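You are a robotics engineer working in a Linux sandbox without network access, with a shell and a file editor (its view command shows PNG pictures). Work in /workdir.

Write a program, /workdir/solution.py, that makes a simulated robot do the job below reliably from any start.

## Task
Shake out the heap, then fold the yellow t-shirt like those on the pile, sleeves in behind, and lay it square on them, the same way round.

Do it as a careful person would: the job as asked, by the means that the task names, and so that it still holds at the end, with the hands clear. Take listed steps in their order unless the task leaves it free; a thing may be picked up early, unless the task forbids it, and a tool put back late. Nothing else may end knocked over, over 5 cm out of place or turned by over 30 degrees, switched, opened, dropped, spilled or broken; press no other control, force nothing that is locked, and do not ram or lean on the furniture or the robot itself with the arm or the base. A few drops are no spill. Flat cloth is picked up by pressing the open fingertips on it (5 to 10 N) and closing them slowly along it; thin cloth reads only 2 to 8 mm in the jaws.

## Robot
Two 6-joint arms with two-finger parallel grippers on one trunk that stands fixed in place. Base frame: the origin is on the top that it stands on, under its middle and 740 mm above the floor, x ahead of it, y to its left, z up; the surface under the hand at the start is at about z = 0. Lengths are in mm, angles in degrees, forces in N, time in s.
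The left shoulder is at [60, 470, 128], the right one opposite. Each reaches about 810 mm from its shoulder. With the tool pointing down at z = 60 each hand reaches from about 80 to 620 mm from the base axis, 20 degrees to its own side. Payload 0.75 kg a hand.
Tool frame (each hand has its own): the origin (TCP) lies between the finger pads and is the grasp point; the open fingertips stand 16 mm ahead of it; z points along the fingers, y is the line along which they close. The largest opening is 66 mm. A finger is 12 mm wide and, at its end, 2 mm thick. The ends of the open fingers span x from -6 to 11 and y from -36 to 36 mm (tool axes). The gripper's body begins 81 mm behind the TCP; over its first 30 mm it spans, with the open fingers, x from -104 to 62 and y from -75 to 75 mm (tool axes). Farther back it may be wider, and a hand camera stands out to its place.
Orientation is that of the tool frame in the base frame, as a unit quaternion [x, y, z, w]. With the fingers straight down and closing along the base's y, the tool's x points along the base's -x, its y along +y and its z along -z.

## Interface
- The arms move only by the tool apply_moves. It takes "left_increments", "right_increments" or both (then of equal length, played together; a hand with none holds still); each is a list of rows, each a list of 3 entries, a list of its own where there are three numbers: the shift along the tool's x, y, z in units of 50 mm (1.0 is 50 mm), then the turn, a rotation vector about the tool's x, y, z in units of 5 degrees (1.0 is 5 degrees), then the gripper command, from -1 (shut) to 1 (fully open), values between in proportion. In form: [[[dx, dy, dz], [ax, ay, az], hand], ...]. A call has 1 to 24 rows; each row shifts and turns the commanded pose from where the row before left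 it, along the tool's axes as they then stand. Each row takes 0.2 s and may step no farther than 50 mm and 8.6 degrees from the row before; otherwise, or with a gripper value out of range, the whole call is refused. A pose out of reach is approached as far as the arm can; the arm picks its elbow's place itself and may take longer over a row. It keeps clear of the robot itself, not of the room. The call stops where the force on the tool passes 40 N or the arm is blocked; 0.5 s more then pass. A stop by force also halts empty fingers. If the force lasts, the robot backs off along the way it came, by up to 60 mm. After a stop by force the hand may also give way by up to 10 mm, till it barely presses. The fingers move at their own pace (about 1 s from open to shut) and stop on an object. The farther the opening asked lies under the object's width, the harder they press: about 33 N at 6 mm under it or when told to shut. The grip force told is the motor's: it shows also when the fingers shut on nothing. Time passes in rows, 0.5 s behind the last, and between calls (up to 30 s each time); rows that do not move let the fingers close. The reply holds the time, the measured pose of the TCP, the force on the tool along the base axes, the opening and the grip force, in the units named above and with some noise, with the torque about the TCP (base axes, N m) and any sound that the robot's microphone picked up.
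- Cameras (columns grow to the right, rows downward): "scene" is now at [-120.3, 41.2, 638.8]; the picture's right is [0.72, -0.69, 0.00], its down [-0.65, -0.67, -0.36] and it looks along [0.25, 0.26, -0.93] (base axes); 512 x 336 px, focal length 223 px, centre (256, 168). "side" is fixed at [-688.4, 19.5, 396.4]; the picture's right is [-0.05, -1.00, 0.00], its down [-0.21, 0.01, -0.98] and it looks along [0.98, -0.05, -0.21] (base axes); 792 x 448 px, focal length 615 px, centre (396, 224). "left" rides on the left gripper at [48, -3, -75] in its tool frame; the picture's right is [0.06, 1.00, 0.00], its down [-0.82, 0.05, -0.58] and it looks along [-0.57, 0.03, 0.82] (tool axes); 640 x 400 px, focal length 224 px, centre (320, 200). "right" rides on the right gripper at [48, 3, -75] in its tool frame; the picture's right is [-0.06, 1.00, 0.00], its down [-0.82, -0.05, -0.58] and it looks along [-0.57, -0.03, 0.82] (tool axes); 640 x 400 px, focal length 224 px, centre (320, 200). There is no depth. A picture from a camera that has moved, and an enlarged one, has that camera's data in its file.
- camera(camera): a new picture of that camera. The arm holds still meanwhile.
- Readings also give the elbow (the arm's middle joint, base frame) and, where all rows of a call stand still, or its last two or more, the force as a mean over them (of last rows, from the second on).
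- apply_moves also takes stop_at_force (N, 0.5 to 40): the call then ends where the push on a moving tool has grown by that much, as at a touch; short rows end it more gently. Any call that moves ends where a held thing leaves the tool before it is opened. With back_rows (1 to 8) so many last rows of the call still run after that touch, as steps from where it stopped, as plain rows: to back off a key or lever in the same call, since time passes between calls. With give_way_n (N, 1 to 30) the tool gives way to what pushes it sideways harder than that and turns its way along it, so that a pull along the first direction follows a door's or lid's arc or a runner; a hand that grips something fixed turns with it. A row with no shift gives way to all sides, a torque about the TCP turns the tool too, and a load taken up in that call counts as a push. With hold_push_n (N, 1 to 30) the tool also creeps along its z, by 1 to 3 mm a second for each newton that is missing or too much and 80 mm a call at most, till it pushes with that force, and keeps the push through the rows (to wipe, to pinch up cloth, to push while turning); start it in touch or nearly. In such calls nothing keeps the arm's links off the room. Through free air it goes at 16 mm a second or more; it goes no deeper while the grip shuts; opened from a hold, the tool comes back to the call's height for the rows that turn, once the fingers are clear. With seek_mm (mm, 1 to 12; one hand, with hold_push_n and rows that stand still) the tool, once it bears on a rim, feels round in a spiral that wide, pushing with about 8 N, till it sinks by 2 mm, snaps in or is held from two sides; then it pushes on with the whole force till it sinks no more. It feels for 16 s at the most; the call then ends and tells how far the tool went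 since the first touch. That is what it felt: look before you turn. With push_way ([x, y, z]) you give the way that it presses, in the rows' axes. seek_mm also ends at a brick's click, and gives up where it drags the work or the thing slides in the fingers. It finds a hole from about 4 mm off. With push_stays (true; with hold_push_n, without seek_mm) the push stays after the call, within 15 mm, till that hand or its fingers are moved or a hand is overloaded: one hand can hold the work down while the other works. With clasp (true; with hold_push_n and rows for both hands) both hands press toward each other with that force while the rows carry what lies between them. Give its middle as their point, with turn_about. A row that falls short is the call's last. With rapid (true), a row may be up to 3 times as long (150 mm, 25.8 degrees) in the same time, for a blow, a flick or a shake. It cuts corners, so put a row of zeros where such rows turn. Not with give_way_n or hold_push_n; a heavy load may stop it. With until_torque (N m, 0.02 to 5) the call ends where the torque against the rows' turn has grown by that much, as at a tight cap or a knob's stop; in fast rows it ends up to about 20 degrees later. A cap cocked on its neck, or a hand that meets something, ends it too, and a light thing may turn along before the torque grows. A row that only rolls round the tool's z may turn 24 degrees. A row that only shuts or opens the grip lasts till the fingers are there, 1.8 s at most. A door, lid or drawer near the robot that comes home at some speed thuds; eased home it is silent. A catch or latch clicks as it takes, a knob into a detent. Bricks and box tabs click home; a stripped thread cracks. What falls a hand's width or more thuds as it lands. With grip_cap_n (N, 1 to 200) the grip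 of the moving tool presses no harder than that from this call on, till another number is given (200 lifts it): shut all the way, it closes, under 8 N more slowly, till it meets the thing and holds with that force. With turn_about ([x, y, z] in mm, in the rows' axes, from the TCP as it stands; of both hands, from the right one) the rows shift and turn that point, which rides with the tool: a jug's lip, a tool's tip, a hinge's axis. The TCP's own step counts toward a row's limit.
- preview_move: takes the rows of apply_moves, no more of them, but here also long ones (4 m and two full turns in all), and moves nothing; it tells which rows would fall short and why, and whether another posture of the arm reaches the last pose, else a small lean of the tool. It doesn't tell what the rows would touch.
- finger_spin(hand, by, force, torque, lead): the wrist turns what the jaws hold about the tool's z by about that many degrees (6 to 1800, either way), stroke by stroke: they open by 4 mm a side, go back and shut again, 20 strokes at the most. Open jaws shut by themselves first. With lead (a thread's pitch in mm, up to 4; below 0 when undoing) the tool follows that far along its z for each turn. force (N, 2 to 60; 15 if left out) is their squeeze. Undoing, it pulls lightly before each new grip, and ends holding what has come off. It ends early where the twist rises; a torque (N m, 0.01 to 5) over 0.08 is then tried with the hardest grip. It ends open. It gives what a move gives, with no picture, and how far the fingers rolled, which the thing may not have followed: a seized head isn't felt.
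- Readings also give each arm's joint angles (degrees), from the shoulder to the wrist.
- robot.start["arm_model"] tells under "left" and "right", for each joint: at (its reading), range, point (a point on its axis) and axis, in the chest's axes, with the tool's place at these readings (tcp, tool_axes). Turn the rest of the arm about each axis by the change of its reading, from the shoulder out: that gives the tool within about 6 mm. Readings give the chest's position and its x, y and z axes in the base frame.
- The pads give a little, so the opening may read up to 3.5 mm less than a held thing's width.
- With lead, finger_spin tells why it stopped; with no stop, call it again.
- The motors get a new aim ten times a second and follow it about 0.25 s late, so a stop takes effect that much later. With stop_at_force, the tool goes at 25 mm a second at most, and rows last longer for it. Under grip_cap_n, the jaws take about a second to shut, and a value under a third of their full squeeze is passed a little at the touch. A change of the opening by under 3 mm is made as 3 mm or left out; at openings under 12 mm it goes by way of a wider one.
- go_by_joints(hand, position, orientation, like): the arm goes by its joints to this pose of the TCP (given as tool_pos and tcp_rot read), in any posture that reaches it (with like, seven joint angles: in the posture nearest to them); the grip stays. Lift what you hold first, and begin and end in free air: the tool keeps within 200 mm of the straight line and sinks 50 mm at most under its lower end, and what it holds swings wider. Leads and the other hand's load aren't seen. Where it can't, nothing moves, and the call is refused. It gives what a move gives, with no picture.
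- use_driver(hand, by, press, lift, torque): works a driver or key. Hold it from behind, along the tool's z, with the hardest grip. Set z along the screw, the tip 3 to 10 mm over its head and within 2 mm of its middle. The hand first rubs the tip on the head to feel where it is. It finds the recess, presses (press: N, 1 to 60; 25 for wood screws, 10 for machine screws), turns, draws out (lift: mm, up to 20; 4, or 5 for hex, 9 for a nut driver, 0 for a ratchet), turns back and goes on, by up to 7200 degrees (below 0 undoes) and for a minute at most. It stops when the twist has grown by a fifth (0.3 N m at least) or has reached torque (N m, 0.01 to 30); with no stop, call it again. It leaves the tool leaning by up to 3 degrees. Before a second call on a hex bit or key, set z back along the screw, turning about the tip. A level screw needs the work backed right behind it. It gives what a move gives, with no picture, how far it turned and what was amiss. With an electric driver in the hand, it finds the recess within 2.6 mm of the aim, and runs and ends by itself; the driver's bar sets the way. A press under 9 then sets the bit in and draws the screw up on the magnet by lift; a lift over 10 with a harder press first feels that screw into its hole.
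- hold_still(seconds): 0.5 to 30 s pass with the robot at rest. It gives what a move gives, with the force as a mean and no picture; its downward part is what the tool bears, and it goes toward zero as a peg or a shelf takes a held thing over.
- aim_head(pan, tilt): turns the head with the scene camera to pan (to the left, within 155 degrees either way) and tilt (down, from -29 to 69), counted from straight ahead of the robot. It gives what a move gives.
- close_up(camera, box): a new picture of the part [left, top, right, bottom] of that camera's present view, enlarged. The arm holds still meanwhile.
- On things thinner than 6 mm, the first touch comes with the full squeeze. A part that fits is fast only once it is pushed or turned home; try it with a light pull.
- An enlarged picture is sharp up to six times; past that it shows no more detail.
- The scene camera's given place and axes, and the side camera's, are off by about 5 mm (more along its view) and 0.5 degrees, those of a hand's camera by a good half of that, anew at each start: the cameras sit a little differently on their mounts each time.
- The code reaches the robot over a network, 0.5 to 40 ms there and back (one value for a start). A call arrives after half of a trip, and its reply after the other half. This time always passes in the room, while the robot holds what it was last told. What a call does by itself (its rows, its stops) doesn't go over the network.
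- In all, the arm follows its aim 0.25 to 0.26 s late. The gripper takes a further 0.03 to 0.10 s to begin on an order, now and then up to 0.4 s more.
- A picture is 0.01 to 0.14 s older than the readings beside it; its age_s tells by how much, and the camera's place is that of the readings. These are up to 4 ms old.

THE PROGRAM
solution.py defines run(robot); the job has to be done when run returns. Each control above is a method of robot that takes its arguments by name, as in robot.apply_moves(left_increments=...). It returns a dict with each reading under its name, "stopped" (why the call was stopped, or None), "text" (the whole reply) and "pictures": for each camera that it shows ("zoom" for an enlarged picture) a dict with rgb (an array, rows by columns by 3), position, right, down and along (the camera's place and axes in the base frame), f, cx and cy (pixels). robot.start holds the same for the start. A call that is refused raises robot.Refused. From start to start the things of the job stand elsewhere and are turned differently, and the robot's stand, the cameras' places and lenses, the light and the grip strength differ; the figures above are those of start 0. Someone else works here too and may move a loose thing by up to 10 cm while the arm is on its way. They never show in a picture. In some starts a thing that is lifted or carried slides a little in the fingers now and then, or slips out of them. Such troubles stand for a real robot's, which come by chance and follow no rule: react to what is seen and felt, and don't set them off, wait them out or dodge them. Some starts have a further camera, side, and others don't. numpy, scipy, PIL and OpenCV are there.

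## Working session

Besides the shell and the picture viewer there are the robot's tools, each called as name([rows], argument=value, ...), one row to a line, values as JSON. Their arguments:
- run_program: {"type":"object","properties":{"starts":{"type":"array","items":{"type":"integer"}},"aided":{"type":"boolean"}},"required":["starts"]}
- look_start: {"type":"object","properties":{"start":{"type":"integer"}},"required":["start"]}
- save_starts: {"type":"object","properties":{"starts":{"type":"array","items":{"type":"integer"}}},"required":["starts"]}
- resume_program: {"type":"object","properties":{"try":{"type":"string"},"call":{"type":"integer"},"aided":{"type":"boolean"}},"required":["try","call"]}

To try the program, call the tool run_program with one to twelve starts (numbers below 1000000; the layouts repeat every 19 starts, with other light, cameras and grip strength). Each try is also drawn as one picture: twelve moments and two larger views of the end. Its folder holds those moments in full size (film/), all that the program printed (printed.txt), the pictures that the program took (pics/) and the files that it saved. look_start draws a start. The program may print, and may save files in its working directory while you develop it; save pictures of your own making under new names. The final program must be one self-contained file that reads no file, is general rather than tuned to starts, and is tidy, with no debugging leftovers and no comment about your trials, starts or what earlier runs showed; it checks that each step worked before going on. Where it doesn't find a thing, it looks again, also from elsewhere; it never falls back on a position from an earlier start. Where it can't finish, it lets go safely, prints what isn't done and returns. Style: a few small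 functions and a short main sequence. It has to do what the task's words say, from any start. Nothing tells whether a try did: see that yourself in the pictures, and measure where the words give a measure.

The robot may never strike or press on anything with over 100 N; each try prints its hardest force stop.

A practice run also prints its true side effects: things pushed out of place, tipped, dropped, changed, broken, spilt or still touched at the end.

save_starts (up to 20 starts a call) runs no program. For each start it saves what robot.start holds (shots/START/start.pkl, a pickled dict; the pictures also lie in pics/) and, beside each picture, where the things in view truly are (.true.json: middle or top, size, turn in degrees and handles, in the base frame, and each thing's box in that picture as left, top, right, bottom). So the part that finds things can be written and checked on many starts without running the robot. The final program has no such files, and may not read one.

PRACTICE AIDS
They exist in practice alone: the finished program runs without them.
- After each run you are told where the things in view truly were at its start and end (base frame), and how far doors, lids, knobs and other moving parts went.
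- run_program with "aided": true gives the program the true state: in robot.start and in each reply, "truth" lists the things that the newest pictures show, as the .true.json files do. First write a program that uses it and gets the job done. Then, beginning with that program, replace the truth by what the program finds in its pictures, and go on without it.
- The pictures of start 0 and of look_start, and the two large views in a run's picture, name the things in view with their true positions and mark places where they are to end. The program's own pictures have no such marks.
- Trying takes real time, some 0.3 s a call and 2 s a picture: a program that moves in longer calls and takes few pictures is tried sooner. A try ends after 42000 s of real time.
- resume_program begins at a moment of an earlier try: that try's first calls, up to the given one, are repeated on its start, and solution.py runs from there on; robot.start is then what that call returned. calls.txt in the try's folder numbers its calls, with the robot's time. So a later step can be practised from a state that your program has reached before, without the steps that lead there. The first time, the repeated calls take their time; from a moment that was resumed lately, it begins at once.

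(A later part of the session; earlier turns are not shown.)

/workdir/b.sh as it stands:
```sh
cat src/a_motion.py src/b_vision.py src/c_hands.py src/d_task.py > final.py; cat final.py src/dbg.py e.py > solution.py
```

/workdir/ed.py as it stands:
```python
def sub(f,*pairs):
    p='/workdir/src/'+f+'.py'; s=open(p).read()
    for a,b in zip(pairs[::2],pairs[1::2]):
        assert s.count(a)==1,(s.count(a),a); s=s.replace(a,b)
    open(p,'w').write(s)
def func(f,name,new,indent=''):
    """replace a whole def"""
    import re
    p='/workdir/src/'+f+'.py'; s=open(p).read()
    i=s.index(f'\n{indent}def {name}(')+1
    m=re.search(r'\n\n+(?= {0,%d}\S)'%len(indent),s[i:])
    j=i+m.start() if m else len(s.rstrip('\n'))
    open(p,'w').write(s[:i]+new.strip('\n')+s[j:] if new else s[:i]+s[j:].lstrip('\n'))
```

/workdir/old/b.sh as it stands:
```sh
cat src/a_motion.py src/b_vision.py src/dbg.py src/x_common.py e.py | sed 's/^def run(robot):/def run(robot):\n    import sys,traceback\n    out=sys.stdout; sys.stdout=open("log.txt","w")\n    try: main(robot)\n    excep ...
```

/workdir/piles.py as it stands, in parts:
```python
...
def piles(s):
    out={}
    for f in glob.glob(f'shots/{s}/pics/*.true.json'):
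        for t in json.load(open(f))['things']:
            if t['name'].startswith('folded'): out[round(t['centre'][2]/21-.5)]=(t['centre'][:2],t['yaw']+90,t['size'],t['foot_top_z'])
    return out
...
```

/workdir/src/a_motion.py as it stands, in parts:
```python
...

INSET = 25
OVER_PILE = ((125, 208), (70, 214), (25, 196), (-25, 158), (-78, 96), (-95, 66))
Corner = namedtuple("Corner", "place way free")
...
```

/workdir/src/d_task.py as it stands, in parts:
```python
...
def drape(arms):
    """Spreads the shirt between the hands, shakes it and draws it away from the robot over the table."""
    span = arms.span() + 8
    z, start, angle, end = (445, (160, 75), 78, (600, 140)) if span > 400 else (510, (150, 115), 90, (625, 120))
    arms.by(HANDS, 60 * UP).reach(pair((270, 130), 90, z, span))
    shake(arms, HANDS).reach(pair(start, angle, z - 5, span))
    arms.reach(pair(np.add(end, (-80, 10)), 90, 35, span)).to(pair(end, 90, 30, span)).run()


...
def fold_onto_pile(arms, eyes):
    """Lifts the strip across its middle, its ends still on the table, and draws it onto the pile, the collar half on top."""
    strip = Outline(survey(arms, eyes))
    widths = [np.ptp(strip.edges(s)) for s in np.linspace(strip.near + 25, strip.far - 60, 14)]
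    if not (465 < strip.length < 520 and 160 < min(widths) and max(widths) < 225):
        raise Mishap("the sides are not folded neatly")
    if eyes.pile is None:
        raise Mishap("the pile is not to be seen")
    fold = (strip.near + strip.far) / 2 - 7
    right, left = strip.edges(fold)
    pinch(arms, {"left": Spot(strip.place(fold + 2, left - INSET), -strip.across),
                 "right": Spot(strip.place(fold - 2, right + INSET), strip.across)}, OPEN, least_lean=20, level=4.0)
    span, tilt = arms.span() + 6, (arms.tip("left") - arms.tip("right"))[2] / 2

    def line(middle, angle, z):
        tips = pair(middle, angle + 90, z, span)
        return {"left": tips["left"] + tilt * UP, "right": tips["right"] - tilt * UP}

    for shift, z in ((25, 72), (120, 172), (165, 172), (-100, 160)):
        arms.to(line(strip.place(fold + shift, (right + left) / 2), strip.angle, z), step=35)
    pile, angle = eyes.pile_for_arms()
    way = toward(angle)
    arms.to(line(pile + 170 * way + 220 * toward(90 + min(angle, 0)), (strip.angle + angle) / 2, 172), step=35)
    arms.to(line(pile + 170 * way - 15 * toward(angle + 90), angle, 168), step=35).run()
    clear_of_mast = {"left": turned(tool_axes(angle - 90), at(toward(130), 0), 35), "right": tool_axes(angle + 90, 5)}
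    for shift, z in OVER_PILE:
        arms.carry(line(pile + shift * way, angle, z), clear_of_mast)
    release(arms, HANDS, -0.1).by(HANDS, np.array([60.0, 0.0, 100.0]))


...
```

```bash
cd /workdir && cat src/b_vision.py && cat src/dbg.py && cat e0.py v.sh && cat ev.py flow.sh pm.py
```

```text
def project(picture, points):
    d = np.asarray(points, float) - picture["position"]
    depth = np.maximum(d @ picture["along"], 1.0)
    return np.stack([picture["cx"] + picture["f"] * (d @ picture["right"]) / depth,
                     picture["cy"] + picture["f"] * (d @ picture["down"]) / depth], -1)


def on_level(picture, pixel, z):
    """The point at height z that a pixel shows."""
    ray = picture["along"] + np.dot(np.subtract(pixel, (picture["cx"], picture["cy"])) / picture["f"],
                                    [picture["right"], picture["down"]])
    return picture["position"] + ray * (z - picture["position"][2]) / ray[2]


def from_above(pictures, z):
    """The pictures drawn on the level plane at height z; later ones cover earlier ones."""
    points = np.dstack([GRID, np.full(GRID.shape[:2], float(z))])
    plan = np.zeros(points.shape, np.uint8)
    for picture in pictures:
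        uv = (project(picture, points) - 0.5).astype(np.float32)
        cv2.remap(picture["rgb"], uv, None, cv2.INTER_LINEAR, plan, cv2.BORDER_TRANSPARENT)
    return plan


def yellow(plan):
    """Where the plan is clearly yellower than the table."""
    rgb = cv2.GaussianBlur(plan.astype(np.float32), (0, 0), 0.8)
    warm = rgb[..., :2].min(2)
    yellowness = (warm - rgb[..., 2]) / np.maximum(warm, 90.0)
    return ndimage.binary_opening(yellowness > 0.19 + 0.7 * np.percentile(yellowness[warm > 90], 40))


def blobs(mask, least=2500.0):
    labels, count = ndimage.label(mask)
    areas = np.bincount(labels.ravel()) * CELL**2
    return [ndimage.binary_fill_holes(labels == k) for k in np.argsort(-areas) if k and areas[k] >= least]


def cells_at(cells, points):
    return ndimage.map_coordinates(cells.astype(np.float32), np.moveaxis((GRID[0, 0] - points) / CELL, -1, 0), order=1)


def ink(plan, mask):
    """How much darker than the cloth around them its fine lines are: seams and print."""
    red = cv2.GaussianBlur(plan[..., 0].astype(np.float32), (0, 0), 0.5) + 1
    return (1 - red / cv2.morphologyEx(red, cv2.MORPH_CLOSE, np.ones((5, 5)))) * ndimage.binary_erosion(mask, iterations=6)


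def pattern_depth(points):
    """How far points lie inside the shirt's pattern; 0 outside."""
    shape = np.zeros((200, 200), np.uint8)
    cv2.fillPoly(shape, [np.int32((PATTERN[:, ::-1] + 300) / 4)], 1)
    index = np.clip((points + 300) / 4, 0, 199).astype(np.int16)
    return 4 * cv2.distanceTransform(shape, cv2.DIST_L2, 3)[index[..., 0], index[..., 1]]


def fit_draped(cloth, left, right):
    """Matches the pattern, doubled along the line between the hands, to the cloth that trails from them.

    Gives the overlap and, for both hem corners and both cuffs, the place, the way it points and whether it lies free."""
    span, middle, along = np.linalg.norm(left - right), (left + right) / 2, unit(left - right)
    frame = np.array([along, [-along[1], along[0]]])
    probes = np.mgrid[-350:351:12, 24:460:12].reshape(2, -1).T.astype(np.float32)
    seen = cells_at(cloth, middle + probes @ frame) > 0.5
    rim = np.mgrid[10:500:16, -256:257:16].reshape(2, -1).T.astype(np.float32)
    rim = rim[(pattern_depth(rim) > 4) & (pattern_depth(rim) < 24)]
    first, second = (rim[k] for k in np.nonzero(abs(np.linalg.norm(rim[:, None] - rim, axis=2) - span) < 55))
    if not len(first):
        return 0.0, []
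    ways = (first - second) / np.linalg.norm(first - second, axis=1, keepdims=True)
    frames, middles = np.stack([ways, ways[:, ::-1] * np.float32([-1, 1])], 1), (first + second)[:, None] / 2
    covered = sum(pattern_depth(middles + probes * np.float32([1, side]) @ frames) for side in (1, -1)) > 0
    overlap = (covered & seen).sum(1) / np.maximum((covered | seen).sum(1), 1)
    k = np.argmax(overlap)
    corners = []
    for place, way in CORNERS:
        place, way = frames[k] @ (place - middles[k, 0]), frames[k] @ way
        free = pattern_depth(middles[k, 0] + place * [1, -1] @ frames[k]) == 0 and abs(place[1]) > 70
        side = [1, np.sign(place[1])]
        corners.append(Corner(middle + place * side @ frame, way * side @ frame, free))
    return overlap[k], corners


def spot_at(points, corner):
    """The spot to pinch a corner of the points by."""
    inward = unit(points[np.linalg.norm(points - corner, axis=1) < 50].mean(0) - corner)
    return Spot(corner + 15 * inward, inward)


def corner_near(points, guess, way):
    """The spot to pinch the corner by that lies about `guess` and points along `way`."""
    corner = points[np.argmax(points @ way - 0.3 * np.linalg.norm(points - guess, axis=1))]
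    if np.linalg.norm(corner - guess) > 130:
        raise Mishap("a corner of the shirt is not where it should be")
    return spot_at(points, corner)


class Outline:
    """Cloth that lies roughly lengthwise away from the robot, in its own axes: s along it and t to its left."""

    def __init__(self, points, angle=None):
        self.angle = wrap(cv2.minAreaRect(points.astype(np.float32))[2], 90.0) if angle is None else angle
        self.along, self.across = toward(self.angle), toward(self.angle + 90)
        self.s, self.t = points @ self.along, points @ self.across
        self.near, self.far = np.percentile(self.s, [0.3, 99.9])
        self.length = self.far - self.near

    def place(self, s, t):
        return s * self.along + t * self.across

    def edges(self, s):
        """The right and the left edge at s."""
        band = self.t[abs(self.s - s) < 8]
        if not len(band):
            raise Mishap("the shirt is shorter than it should be")
        return np.array([band.min(), band.max()])

    def ends(self, t):
        """The near and the far end at t."""
        band = self.s[abs(self.t - t) < 8]
        if not len(band):
            raise Mishap("the shirt is narrower than it should be")
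        return np.array([band.min(), band.max()])


def as_pile(points):
    """Middle and collar heading of the points if they look like the pile, else None.

    The camera also sees the pile's left flank, so the width is counted from its right edge."""
    shape = Outline(points)
    right, left = np.percentile(shape.t, [0.5, 99.5])
    filled = len(points) * CELL**2 / (shape.length * (left - right))
    if filled > 0.85 and abs(shape.length - FOLDED_LENGTH - 5) < 25 and abs(left - right - FOLDED_WIDTH - 8) < 25:
        return shape.place(shape.near + FOLDED_LENGTH / 2, right + FOLDED_WIDTH / 2 - 3), shape.angle
    return None


def collar_seam(lines):
    """The (s, t) of the neck at which the lines on a folded shirt best follow the collar's seam, and how dark they are there."""
    lines = ndimage.gaussian_filter(np.clip(lines, 0.0, 0.13), 1.0)
    turns = np.radians(np.arange(-70, 71, 4))
    necks = np.mgrid[80:151:2, -50:51:2].reshape(2, -1).T
    fits = []
    for half_width in (62, 67, 72, 77):
        seams = necks[:, None] + np.stack([-68 * np.cos(turns), half_width * np.sin(turns)], 1)
        darkness = ndimage.map_coordinates(lines, np.moveaxis(seams - PILE_S[0], -1, 0) / CELL, order=1).mean(1)
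        fits.append((darkness.max() - np.median(darkness), necks[np.argmax(darkness)]))
    return max(fits, key=lambda fit: fit[0])[::-1]


def fingertip_in(picture, tip, axes):
    """Where the picture shows the shut fingertips that are read at `tip` on the table, or None."""
    grey = cv2.GaussianBlur(picture["rgb"].mean(2).astype(np.float32), (0, 0), 1.0)
    pixels = np.dstack(np.meshgrid(np.arange(grey.shape[1]), np.arange(grey.shape[0]))) + 0.5
    centre = project(picture, tip)
    near = np.linalg.norm(pixels - centre, axis=2) < 36 * picture["f"] / ((tip - picture["position"]) @ picture["along"])
    finger, table = np.percentile(grey[near], [2, 80])
    if finger > 0.6 * table:
        return None
    dark = pixels[near & (grey < finger + 0.3 * (table - finger))]
    ahead = dark @ unit(project(picture, tip + axes[:, 2]) - centre)
    return on_level(picture, dark[ahead > ahead.max() - 4].mean(0), 0.0)


class Eyes:
    """Finds the shirt and the pile with the head camera."""

    def __init__(self, robot):
        self.robot = robot
        self.offset = np.zeros(3)
        self.pile, self.pile_area = None, np.zeros(GRID.shape[:2], bool)
        self.turn_to(0)

    def turn_to(self, pan):
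        self.pan = pan
        self.robot.aim_head(pan=pan, tilt=63)
        self.view = self.robot.camera(camera="scene")["pictures"]["scene"]

    def close_up(self, xs, ys):
        """An enlarged picture of that part of the table, its camera put right by the offset."""
        pixels = project(self.view, [(x, y, 0) for x in xs for y in ys])
        box = [*np.maximum(pixels.min(0) - 3, 0), *np.minimum(pixels.max(0) + 3, self.view["rgb"].shape[1::-1])]
        picture = self.robot.close_up(camera="scene", box=[int(edge) for edge in box])["pictures"]["zoom"]
        return {**picture, "position": picture["position"] + self.offset}

    def raised(self, points, z):
        """The true places of points of the plan that lie at height z."""
        camera = self.view["position"] + self.offset
        return camera[:2] + (points - camera[:2]) * (camera[2] - z) / (camera[2] - CLOTH_LEVEL)

    def look(self):
        """Draws a new plan of the table."""
        self.plan = from_above([self.close_up(xs, ys) for xs, ys in TILES], CLOTH_LEVEL)
        self.cloth = yellow(self.plan)

    def find_pile(self):
        """Notes the middle and heading for the folded shirt: the pile's, a little aside if it lies at the right arm's foot."""
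        for blob in blobs(self.cloth):
            found = as_pile(self.raised(GRID[blob], 32.0))
            if found and found[0][1] < -60:
                middle, angle = found
                corner = middle - FOLDED_LENGTH / 2 * toward(angle) - FOLDED_WIDTH / 2 * toward(angle + 90)
                self.pile = middle + np.clip(RIGHT_FOOT_EDGE - corner[1], 0, 22) * toward(angle + 42), angle
                self.pile_area = ndimage.binary_dilation(blob, iterations=4)
                return True
        return False

    def pile_for_arms(self):
        """The same for the arms to aim at: the offset was measured farther out, where it is about twice as large."""
        return self.pile[0] - 0.45 * self.offset[:2], self.pile[1]

    def shirt(self):
        """The cells of the plan that the shirt covers."""
        found = blobs(self.cloth & ~self.pile_area)
        if not found:
            raise Mishap("the shirt is not to be seen on the table")
        return found[0]

    def on_pile(self, cells):
        """The plan's cells, drawn in the pile's axes at the height of a shirt that lies on it."""
        middle, angle = self.pile
        camera = self.view["position"] + self.offset
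        points = middle + PILE_S[:, None, None] * toward(angle) + PILE_T[:, None] * toward(angle + 90)
        return cells_at(cells, camera[:2] + (points - camera[:2]) * (camera[2] - CLOTH_LEVEL) / (camera[2] - 55))


# ---------------- debug hooks (not part of the final program)
import time,sys,traceback,pickle
T0=time.time(); DBG={'n':0,'limit':300,'stage':'','data':[]}
np.set_printoptions(precision=0,suppress=True,linewidth=200)
class TimeUp(Exception): pass
def _f(x):
    if isinstance(x,np.ndarray): return '('+','.join(_f(v) for v in x.ravel())+')' if x.size<7 else f'<{x.shape}>'
    if isinstance(x,(float,np.floating)): return f'{x:.2f}' if abs(x)<1.5 else f'{x:.0f}'
    if isinstance(x,dict): return '{'+' '.join(f'{k[0]}:{_f(v)}' for k,v in x.items())+'}' if len(x)<4 else '{..}'
    if isinstance(x,(list,tuple)): return '['+' '.join(_f(v) for v in x)+']'
    if isinstance(x,Outline): return f'<a={x.angle:.0f} {x.near:.0f}..{x.far:.0f} L={x.length:.0f}>'
    if isinstance(x,(Arms,Eyes)): return ''
    return str(x)
def st(A,tag=''):
    r=A.reply; s=f"      {tag} t={r['time']} real={time.time()-T0:.0f}"
    for h in HANDS: s+=f" | {h[0]} {_f(A.tip(h))} e{_f((A.tip(h)-A.commanded[h][0]).astype(int))} ln={math.degrees(math.acos(min(1,-A.pose(h)[1][2,2]))):.0f} F{_f(np.array(r[h+'_wrist_force']).astype(int))} w={A.width(h)} g={r[h+'_grip_force']:.0f}"
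    print(s+(' STOP '+r['stopped'][:70] if r['stopped'] else ''))
def truth(r):
    for t in r.get('truth') or []:
        if t['name']=='yellow t-shirt': return t
def _send(self,path,f=Arms.send):
    if self.reply['time']>DBG['limit']: raise TimeUp()
    r=f(self,path); DBG['A']=self; st(self,DBG['stage'])
    if 'out of reach' in self.reply.get('text',''): print('  !! short',re.search('out of reach.*',self.reply['text'])[0][45:])
    if DBG['stage'] in('fold_onto_pile','take_back') and self.holding():
        DBG['k']=DBG.get('k',0)+1
        for c in ('scene',)+(('side',) if 'side' in self.robot.start['pictures'] else ()):
            q=self.robot.camera(camera=c); cv2.imwrite(f"x{DBG['k']:02d}_{c}.png",q['pictures'][c]['rgb'][...,::-1])
        DBG['data'].append(dict(name=f"x{DBG['k']:02d}",truth=q.get('truth'),tips={h:self.tip(h) for h in HANDS},pile=DBG['E'].pile))
    return r
Arms.send=_send
def _edges(self,s,f=Outline.edges):
    r=f(self,s)
    if DBG['stage'].startswith('fold'): print('w%.0f:%.0f'%(s,np.ptp(r)),end=' ')
    return r
Outline.edges=_edges
def _look(self,f=Eyes.look):
    f(self); DBG['n']+=1; name=f"p{DBG['n']:02d}_{DBG['stage']}"; DBG['E']=self
    cv2.imwrite(name+'.png',self.plan[...,::-1])
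    r=self.robot.camera(camera='scene'); t=truth(r); A=DBG.get('A')
    DBG['data'].append(dict(name=name,truth=r.get('truth'),tips=A and {h:A.tip(h) for h in HANDS},offset=self.offset,cam=self.view['position'],pile=self.pile))
    print('   LOOK',name,t and _f([t.get(k) for k in ('own_corners','neck','lies_open','top_z')]))
Eyes.look=_look
def _wrap(name,stage):
    f=globals()[name]
    def g(*a,**k):
        old=DBG['stage']
        if stage: DBG['stage']=name; print('>',name,'t=',DBG['A'].reply['time'] if 'A' in DBG else 0)
        if name=='pinch': print('  pinch',_f(list(a)),k or '')
        try: r=f(*a,**k)
        finally: DBG['stage']=old
        if r is not None and not isinstance(r,Arms): print('  =',name,_f(r))
        return r
    globals()[name]=g
for _n in 'calibrate pick_up take_by_ends drape next_hold lay_face_up lay_out fold_sides_under fold_onto_pile fault_on_pile put_down take_back'.split():
    if _n in globals(): _wrap(_n,True)
for _n in 'pinch fit_draped as_pile fingertip_in lies_flat collar_of print_offset collar_seam body_of'.split():
    if _n in globals(): _wrap(_n,False)
def _wr(hand,tip,axes,other=None,f=within_reach):
    r=f(hand,tip,axes,other)
    if not possible(hand,tip,r[None],other)[0]: print('  !! no posture',hand,_f(tip))
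    return r
within_reach=_wr
def zside(robot,name,x0,x1,y0,y1,z,cam='side'):
    if cam not in robot.start['pictures'] and cam=='side' and not DBG.get('side'): return
    pic=robot.camera(camera=cam)['pictures'][cam]; uv=project(pic,[(x,y,zz) for x in (x0,x1) for y in (y0,y1) for zz in (0,z)]); h,w=pic['rgb'].shape[:2]
    p=robot.close_up(camera=cam,box=[int(v) for v in (*np.maximum(uv.min(0),0),*np.minimum(uv.max(0),[w,h]))])['pictures']['zoom']; cv2.imwrite(name+'.png',p['rgb'][...,::-1])
main=run
def run(robot):
    out=sys.stdout; sys.stdout=open('log.txt','w')
    try:
        main(robot)
        c=DBG['E'].pile[0]
        zside(robot,'end_top',c[0]-170,c[0]+170,c[1]-170,c[1]+170,60,'scene'); zside(robot,'end_side',c[0]-170,c[0]+170,c[1]-170,c[1]+170,100)
    except Exception: traceback.print_exc(file=sys.stdout); print(traceback.format_exc()[-100:],file=out)
    finally: sys.stdout.close(); sys.stdout=out; pickle.dump(DBG['data'],open('data.pkl','wb'))
def setup(robot):
    arms=Arms(robot); far=arms.tip('left')[0]>350
    pile,angle=(np.array([235.3,-208.6]),-12.3) if far else (np.array([75.2,-248.1]),-3.9)
    E={'left':(0,2,-13),'right':(1,3,-10)} if far else {'left':(1,0,-9),'right':(0,1,-3)}
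    for h in HANDS: arms.aim[h]=arms.commanded[h]=(arms.tip(h)-E[h],arms.aim[h][1])
    span=np.linalg.norm((arms.aim['left'][0]-arms.aim['right'][0])[:2]); way=toward(angle); F=np.array([way,toward(angle+90)])
    axes={"left": turned(tool_axes(angle - 90), at(toward(130), 0), 35), "right": tool_axes(angle + 90, 5)}
    def note(pics=True):
        DBG['k']=k=DBG.get('k',0)+1; T=robot.camera(camera='scene')['truth']; rel=lambda q:np.append(F@(np.array(q[:2])-pile),q[2])
        t=[t for t in T if t['name']=='yellow t-shirt'][0]; p=[t for t in T if t['name'].startswith('folded') and t['centre'][2]>20]
        print('##',k,'L',_f(rel(arms.tip('left'))),'R',_f(rel(arms.tip('right'))),'n',_f(rel(t['neck'])),'h',*[_f(rel(q)) for q in t['own_corners']],'P',p and _f(rel(p[0]['centre'])))
        if pics:
            c=pile+90*way
            zside(robot,f'k{k:02d}_top',c[0]-130,c[0]+130,c[1]-150,c[1]+150,100,'scene')
            cv2.imwrite(f'k{k:02d}_right.png',robot.camera(camera='right')['pictures']['right']['rgb'][...,::-1])
            cv2.imwrite(f'k{k:02d}_left.png',robot.camera(camera='left')['pictures']['left']['rgb'][...,::-1])
    return arms,(lambda s,z:pair(pile+s*way,angle+90,z,span)),axes,note
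def run(robot):
    out=sys.stdout; sys.stdout=open('log.txt','w')
    try: main(robot)
    except Exception: traceback.print_exc(file=out)
    finally: sys.stdout.close(); sys.stdout=out
cp e0.py e.py; cat >> e.py <<EOT
def main(robot):
    arms,line,axes,note=setup(robot)
    for s,z in $1:
        arms.carry(line(s,z),axes); note(${2:-False})
    release(arms, HANDS, -0.1).by(HANDS, np.array([60.0, 0.0, 100.0])).reach(PARK).run(); note(False)
    c=line(0,0); c=(c['left']+c['right'])/2; zside(robot,'end_top',c[0]-170,c[0]+170,c[1]-170,c[1]+170,60,'scene')
EOT
sh b.sh; date
"""rectified end views against the true pile; python3 ev.py RUN"""
import sys,glob,pickle,os,json
from final import *
from g import grid
from piles import piles
np.set_printoptions(precision=0,suppress=True,linewidth=200)
ims=[]
for d in [d for r in sys.argv[1].split(',') for d in sorted(glob.glob(f'runs/{r}_start*'),key=lambda d:int(d.split('start')[-1]))]:
    s=int(d.split('start')[-1]); D=pickle.load(open(d+'/data.pkl','rb'))
    for o in [o for o in D if ('overhang' in o['name'] or 'fault' in o['name']) or 'neat' in o['name']]:
        c,a=o['pile']; F=np.array([toward(a),toward(a+90)]); cam=o['cam']+o['offset']
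        pl=cv2.imread(f"{d}/{o['name']}.png")
        S,T=np.meshgrid(np.arange(170,-170,-1.),np.arange(160,-160,-1.),indexing='ij'); P=c+np.stack([S,T],-1)@F
        P=cam[:2]+(P-cam[:2])*(cam[2]-4)/(cam[2]-52); uv=((GRID[0,0]-P)/2)[...,::-1].astype(np.float32)
        im=cv2.remap(pl,uv,None,cv2.INTER_CUBIC); px=lambda q:(int(160-q[1]),int(170-q[0]))
        cv2.rectangle(im,px((122,107)),px((-122,-107)),(255,0,0),1); txt=''
        if o['truth']:
            t=[t for t in o['truth'] if t['name']=='yellow t-shirt'][0]; p=[t for t in o['truth'] if t['name'].startswith('folded') and t['centre'][2]>20]
            c0,a0=piles(s%19).get(1,([56,-199],15))[:2]; F0=np.array([toward(a0),toward(a0+90)]); rel=lambda q:F0@(np.array(q[:2])-c0)
            C=np.array([rel(q) for q in t['corners']]); C=C[np.argsort(np.arctan2(C[:,1],C[:,0]))]
            print(d[5:8],s,'seen',rel(c),'moved',p and (rel(p[0]['centre']),p[0]['yaw']+90-a0),'NR,FR,FL,NL',*C,'neck',rel(t['neck']),t['neck'][2],'hem',*[rel(q) for q in t['own_corners'][:2]],'top',t['top_z'],'ctr',rel(t['centre']))
            for q in C: cv2.circle(im,px(q),3,(0,0,255),1)
        cv2.putText(im,f'{d[5:8]}/{s} {o["name"][:3]}',(3,14),0,.55,(160,0,160),2); ims.append(im)
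cv2.imwrite('v/a.png',grid(ims,min(len(ims),6 if len(ims)>8 else 4)))
for d in $(ls -d runs/$1_start* | sort -t t -k3 -n); do echo "== ${d#*start}: $(grep -E '^>|[0-9] > |This attempt|Not done|lies folded|= collar_seam|!! short' $d/log.txt | grep -vE 'lay_face_up|next_hold|put_down|calibrate|> fault' | sed 's/^w[0-9].*\(This\|>\)/\1/; s/^> //; s/ t= /@/; s/\.[0-9]$//; s/This attempt failed:/!!/; s/take_by_ends/ends/; s/lay_out/LAY/; s/turn_over/swap/; s/fold_sides_under/U/; s/fold_onto_pile/X/' | cut -c1-70 | tr '\n' ' ')"; done
"""pile motion through the cross fold: python3 pm.py RUN[,RUN]"""
import sys,glob,pickle
from final import *
from piles import piles
for r in sys.argv[1].split(','):
  for d in sorted(glob.glob(f'runs/{r}_start*'),key=lambda d:int(d.split('start')[-1])):
    s=int(d.split('start')[-1]); row=''; c0,a0=piles(s%19).get(1,([56,-199],15))[:2]; F=np.array([toward(a0),toward(a0+90)]); rel=lambda q:F@(np.array(q[:2])-c0)
    for o in pickle.load(open(d+'/data.pkl','rb')):
        t=[t for t in o['truth'] or [] if t['name']=='yellow t-shirt']; p=[t for t in o['truth'] or [] if t['name'].startswith('folded') and t['centre'][2]>20]
        if o['name'][0]=='x' and t:
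            L,R=o['tips']['left'],o['tips']['right']
            if np.linalg.norm(L-R)>250 or rel(L)[0]>120 or L[2]<30: continue
            row+=f" |s{rel((L+R)/2)[0]:.0f} z{L[2]:.0f},{R[2]:.0f} n{rel(t[0]['neck'])[0]:.0f} h{rel(t[0]['own_corners'][0])[0]:.0f},{rel(t[0]['own_corners'][1])[0]:.0f} P{p and '%.0f'%rel(p[0]['centre'])[0]}"
        if ('overhang' in o['name'] or 'fault' in o['name']) and row: print(r,s,f"x={c0[0]:.0f}",row,'END',p and '%.0f'%rel(p[0]['centre'])[0]); row=''
```

```bash
cd /workdir && cat > /tmp/p.py <<'E'
from ed import *
sub('src/d_task.py','(510, (150, 115), 90, (625, 120))','(510, (200, 90), 90, (625, 120))','OPEN, least_lean=20, level=4.0)','OPEN, least_lean=LEAST, level=4.0)')
sub('src/a_motion.py','INSET = 25\n','INSET, LEAST = 44, 30\n')
E
PYTHONPATH=. python3 /tmp/p.py; cat > e.py <<'E'
_m=main
def main(robot):
    global INSET,LEAST
    if int(robot.start['pictures']['scene']['rgb'].sum())%3==0: INSET,LEAST=25,20
    print('VARIANT',INSET)
    DBG['limit']=230
    _m(robot)
E
sh b.sh; cat mock2.py | head -60; cat piles.py; python3 -c "
from piles import piles
for s in range(19): print(s,piles(s).get(1))"
```

```text
"""kinematic dry run of the whole solution.py with drawn plans: python3 mock2.py pile_start"""
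import sys,os,numpy as np,cv2
import mock
from piles import piles
S=mock.S; c,a=piles(int(sys.argv[1]))[1][:2]; c=np.array(c)
R=mock.Robot(['/workdir/runs/007_start1/pics/004_scene.png']); pic=mock.load('runs/007_start1/pics/004_scene.png')
R.camera=lambda camera: dict(R.r,pictures={camera:pic})
for h in S.HANDS: R.r[h+'_wrist_force']=[0,0,8]
seen={}
def px(P): return np.int32((S.GRID[0,0]-np.array(P,float))[:,::-1]/2)
def fake(tiles,z):
    st=S.DBG['stage']; k=seen[st]=seen.get(st,0)+1
    im=np.full((*S.GRID.shape[:2],3),150,np.uint8); Y=(245,195,80)
    def old(f):
        o=cv2.imread('/workdir/runs/'+f)[...,::-1].copy(); m=S.blobs(S.yellow(o))[0]; im[m]=o[m]; return m
    u,v=S.toward(a),S.toward(a+90); cam=pic['position']
    cv2.fillPoly(im,[px([cam[:2]+(c+i*123*u+j*110*v-cam[:2])*1.046 for i,j in((1,1),(1,-1),(-1,-1),(-1,1))])],Y)
    if st in('calibrate','pick_up'): cv2.fillPoly(im,[px([(40,90),(40,250),(210,250),(210,90)])],Y)
    if st=='take_by_ends': cv2.fillPoly(im,[px([(540,400),(400,200),(340,210) if k==1 else (160,60),(380,340)])],Y)
    if st=='next_hold': old('011_start1/lay0.png')
    if st=='lay_face_up':
        m=old('011_start1/lay1.png')
        if k==1: im[m]=Y
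    if st=='turn_over': cv2.fillPoly(im,[px([(145,-5),(495,-5),(480,260),(160,260)])],Y)
    if st.startswith('fold'): cv2.fillPoly(im,[px([(150,10),(636,10),(636,213),(150,218)])],Y)
    return im
S.from_above=fake
os.makedirs('/tmp/mk',exist_ok=True); os.chdir('/tmp/mk'); S.run(R)
import json,glob
def piles(s):
    out={}
    for f in glob.glob(f'shots/{s}/pics/*.true.json'):
        for t in json.load(open(f))['things']:
            if t['name'].startswith('folded'): out[round(t['centre'][2]/21-.5)]=(t['centre'][:2],t['yaw']+90,t['size'],t['foot_top_z'])
    return out
if __name__=='__main__':
    for s in range(19): print(s,piles(s))
0 ([76.0, -247.0], -5.0, [215.0, 244.0, 21.0], [21.0, 41.0])
1 ([97.0, -203.0], 17.0, [215.0, 244.0, 21.0], [21.0, 41.0])
2 ([236.0, -209.0], -13.0, [215.0, 244.0, 21.0], [21.0, 41.0])
3 ([105.0, -199.0], -11.0, [215.0, 244.0, 21.0], [21.0, 41.0])
4 ([161.0, -214.0], -14.0, [215.0, 244.0, 21.0], [21.0, 41.0])
5 ([178.0, -237.0], 7.0, [215.0, 244.0, 21.0], [21.0, 41.0])
6 ([124.0, -218.0], -11.0, [215.0, 244.0, 21.0], [21.0, 41.0])
7 ([134.0, -231.0], -26.0, [215.0, 244.0, 21.0], [21.0, 41.0])
8 ([179.0, -234.0], 11.0, [215.0, 244.0, 21.0], [21.0, 41.0])
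9 ([183.0, -229.0], -5.0, [215.0, 244.0, 21.0], [21.0, 41.0])
10 ([191.0, -227.0], 1.0, [215.0, 244.0, 21.0], [21.0, 41.0])
11 None
12 ([99.0, -213.0], 16.0, [215.0, 244.0, 21.0], [21.0, 41.0])
13 ([78.0, -207.0], -2.0, [215.0, 244.0, 21.0], [21.0, 41.0])
14 ([208.0, -207.0], 0.0, [215.0, 244.0, 21.0], [21.0, 41.0])
15 ([201.0, -215.0], -1.0, [215.0, 244.0, 21.0], [21.0, 41.0])
16 ([135.0, -215.0], -7.0, [215.0, 244.0, 21.0], [21.0, 41.0])
17 ([188.0, -246.0], 28.0, [215.0, 244.0, 21.0], [21.0, 41.0])
18 ([248.0, -218.0], -10.0, [215.0, 244.0, 21.0], [21.0, 41.0])Traceback (most recent call last):
  File "/tmp/p.py", line 2, in <module>
    sub('src/d_task.py','(510, (150, 115), 90, (625, 120))','(510, (200, 90), 90, (625, 120))','OPEN, least_lean=20, level=4.0)','OPEN, least_lean=LEAST, level=4.0)')
    ~~~^^^^^^^^^^^^^^^^^^^^^^^^^^^^^^^^^^^^^^^^^^^^^^^^^^^^^^^^^^^^^^^^^^^^^^^^^^^^^^^^^^^^^^^^^^^^^^^^^^^^^^^^^^^^^^^^^^^^^^^^^^^^^^^^^^^^^^^^^^^^^^^^^^^^^^^^^^^^^^^
  File "/workdir/ed.py", line 2, in sub
    p='/workdir/src/'+f+'.py'; s=open(p).read()
                                 ~~~~^^^
FileNotFoundError: [Errno 2] No such file or directory: '/workdir/src/src/d_task.py.py'
```

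```bash
cd /workdir && sed -i "s#'src/d_task.py'#'d_task'#; s#'src/a_motion.py'#'a_motion'#" /tmp/p.py && PYTHONPATH=. python3 /tmp/p.py; sh b.sh; for p in 0 13 17 7; do timeout 250 python3 mock2.py $p | tail -2; grep -c . /tmp/mk/log.txt; grep -E 'VARIANT|no posture|Error' /tmp/mk/log.txt | sort | uniq -c | head -5; done; grep -A22 '> fold_onto_pile' /tmp/mk/log.txt | head -24 | cut -c1-190
```

```text
sol.TimeUp

187
      1 VARIANT 44
sol.TimeUp

186
      1 VARIANT 44
sol.TimeUp

185
      1 VARIANT 44
sol.TimeUp

187
      1 VARIANT 44
w428:206 > fold_onto_pile t= 141.7
      fold_onto_pile t=146.0 real=2 | l (350,440,215) e(0,0,0) ln=0 F(0,0,8) w=23.099999999999998 g=0 | r (330,-400,185) e(0,0,0) ln=0 F(0,0,8) w=23.099999999999998 g=0
   LOOK p12_fold_onto_pile [[[56 166 3] [141 183 20] [145 61 1.00] [75 239 1.00]] [221 114 3] 0.17 132]
  = as_pile [(130,-235) -27]
w175:208 w206:208 w237:208 w268:208 w298:206 w329:206 w360:206 w391:206 w422:206 w453:206 w483:206 w514:206 w545:204 w576:204 w386:206   pinch [ {l:[(388,172) (-0.00,-1.00)] r:[(384,54) (0.0
      fold_onto_pile t=149.5 real=2 | l (388,172,4) e(0,0,0) ln=30 F(0,0,8) w=66.0 g=0 | r (384,54,4) e(0,0,0) ln=30 F(0,0,8) w=66.0 g=0
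      fold_onto_pile t=151.2 real=2 | l (388,172,2) e(0,0,0) ln=30 F(0,0,8) w=3 g=0 | r (384,54,1.28) e(0,0,0) ln=30 F(0,0,8) w=3 g=0
      fold_onto_pile t=156.5 real=2 | l (382,-25,171) e(0,0,0) ln=30 F(0,0,8) w=3 g=0 | r (357,-146,170) e(0,0,0) ln=30 F(0,0,8) w=3 g=0
      fold_onto_pile t=158.6 real=2 | l (304,-269,168) e(0,0,0) ln=66 F(0,0,8) w=3 g=0 | r (248,-380,168) e(0,0,0) ln=30 F(0,0,8) w=3 g=0
      fold_onto_pile t=160.1 real=2 | l (287,-252,188) e(0,0,0) ln=64 F(0,0,8) w=3 g=0 | r (231,-363,188) e(0,0,0) ln=5 F(0,0,8) w=3 g=0
      fold_onto_pile t=160.8 real=2 | l (270,-235,208) e(0,0,0) ln=59 F(0,0,8) w=3 g=0 | r (215,-346,208) e(0,0,0) ln=5 F(0,0,8) w=3 g=0
      fold_onto_pile t=161.5 real=2 | l (245,-223,211) e(0,0,0) ln=54 F(0,0,8) w=3 g=0 | r (190,-334,211) e(0,0,0) ln=5 F(0,0,8) w=3 g=0
      fold_onto_pile t=162.2 real=2 | l (221,-211,214) e(0,0,0) ln=53 F(0,0,8) w=3 g=0 | r (165,-322,214) e(0,0,0) ln=5 F(0,0,8) w=3 g=0
      fold_onto_pile t=162.9 real=2 | l (201,-201,205) e(0,0,0) ln=51 F(0,0,8) w=3 g=0 | r (145,-312,205) e(0,0,0) ln=5 F(0,0,8) w=3 g=0
      fold_onto_pile t=163.8 real=2 | l (181,-191,196) e(0,0,0) ln=42 F(0,0,8) w=3 g=0 | r (125,-302,196) e(0,0,0) ln=13 F(0,0,8) w=3 g=0
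      fold_onto_pile t=164.5 real=2 | l (158,-179,177) e(0,0,0) ln=39 F(0,0,8) w=3 g=0 | r (103,-290,177) e(0,0,0) ln=17 F(0,0,8) w=3 g=0
      fold_onto_pile t=166.0 real=2 | l (136,-168,158) e(0,0,0) ln=34 F(0,0,8) w=3 g=0 | r (80,-279,158) e(0,0,0) ln=19 F(0,0,8) w=3 g=0
      fold_onto_pile t=166.7 real=2 | l (120,-160,138) e(0,0,0) ln=35 F(0,0,8) w=3 g=0 | r (65,-271,137) e(0,0,0) ln=16 F(0,0,8) w=3 g=0
      fold_onto_pile t=167.4 real=2 | l (104,-152,117) e(0,0,0) ln=35 F(0,0,8) w=3 g=0 | r (49,-263,116) e(0,0,0) ln=13 F(0,0,8) w=3 g=0
      fold_onto_pile t=168.1 real=2 | l (88,-144,96) e(0,0,0) ln=35 F(0,0,8) w=3 g=0 | r (33,-255,96) e(0,0,0) ln=13 F(0,0,8) w=3 g=0
      fold_onto_pile t=168.8 real=2 | l (73,-137,66) e(0,0,0) ln=35 F(0,0,8) w=3 g=0 | r (18,-248,66) e(0,0,0) ln=13 F(0,0,8) w=3 g=0
> fault_on_pile t= 168.8
      fault_on_pile t=174.1 real=2 | l (336,402,216) e(0,0,0) ln=3 F(0,0,8) w=29.7 g=0 | r (313,-390,188) e(0,0,0) ln=0 F(0,0,8) w=29.7 g=0
```

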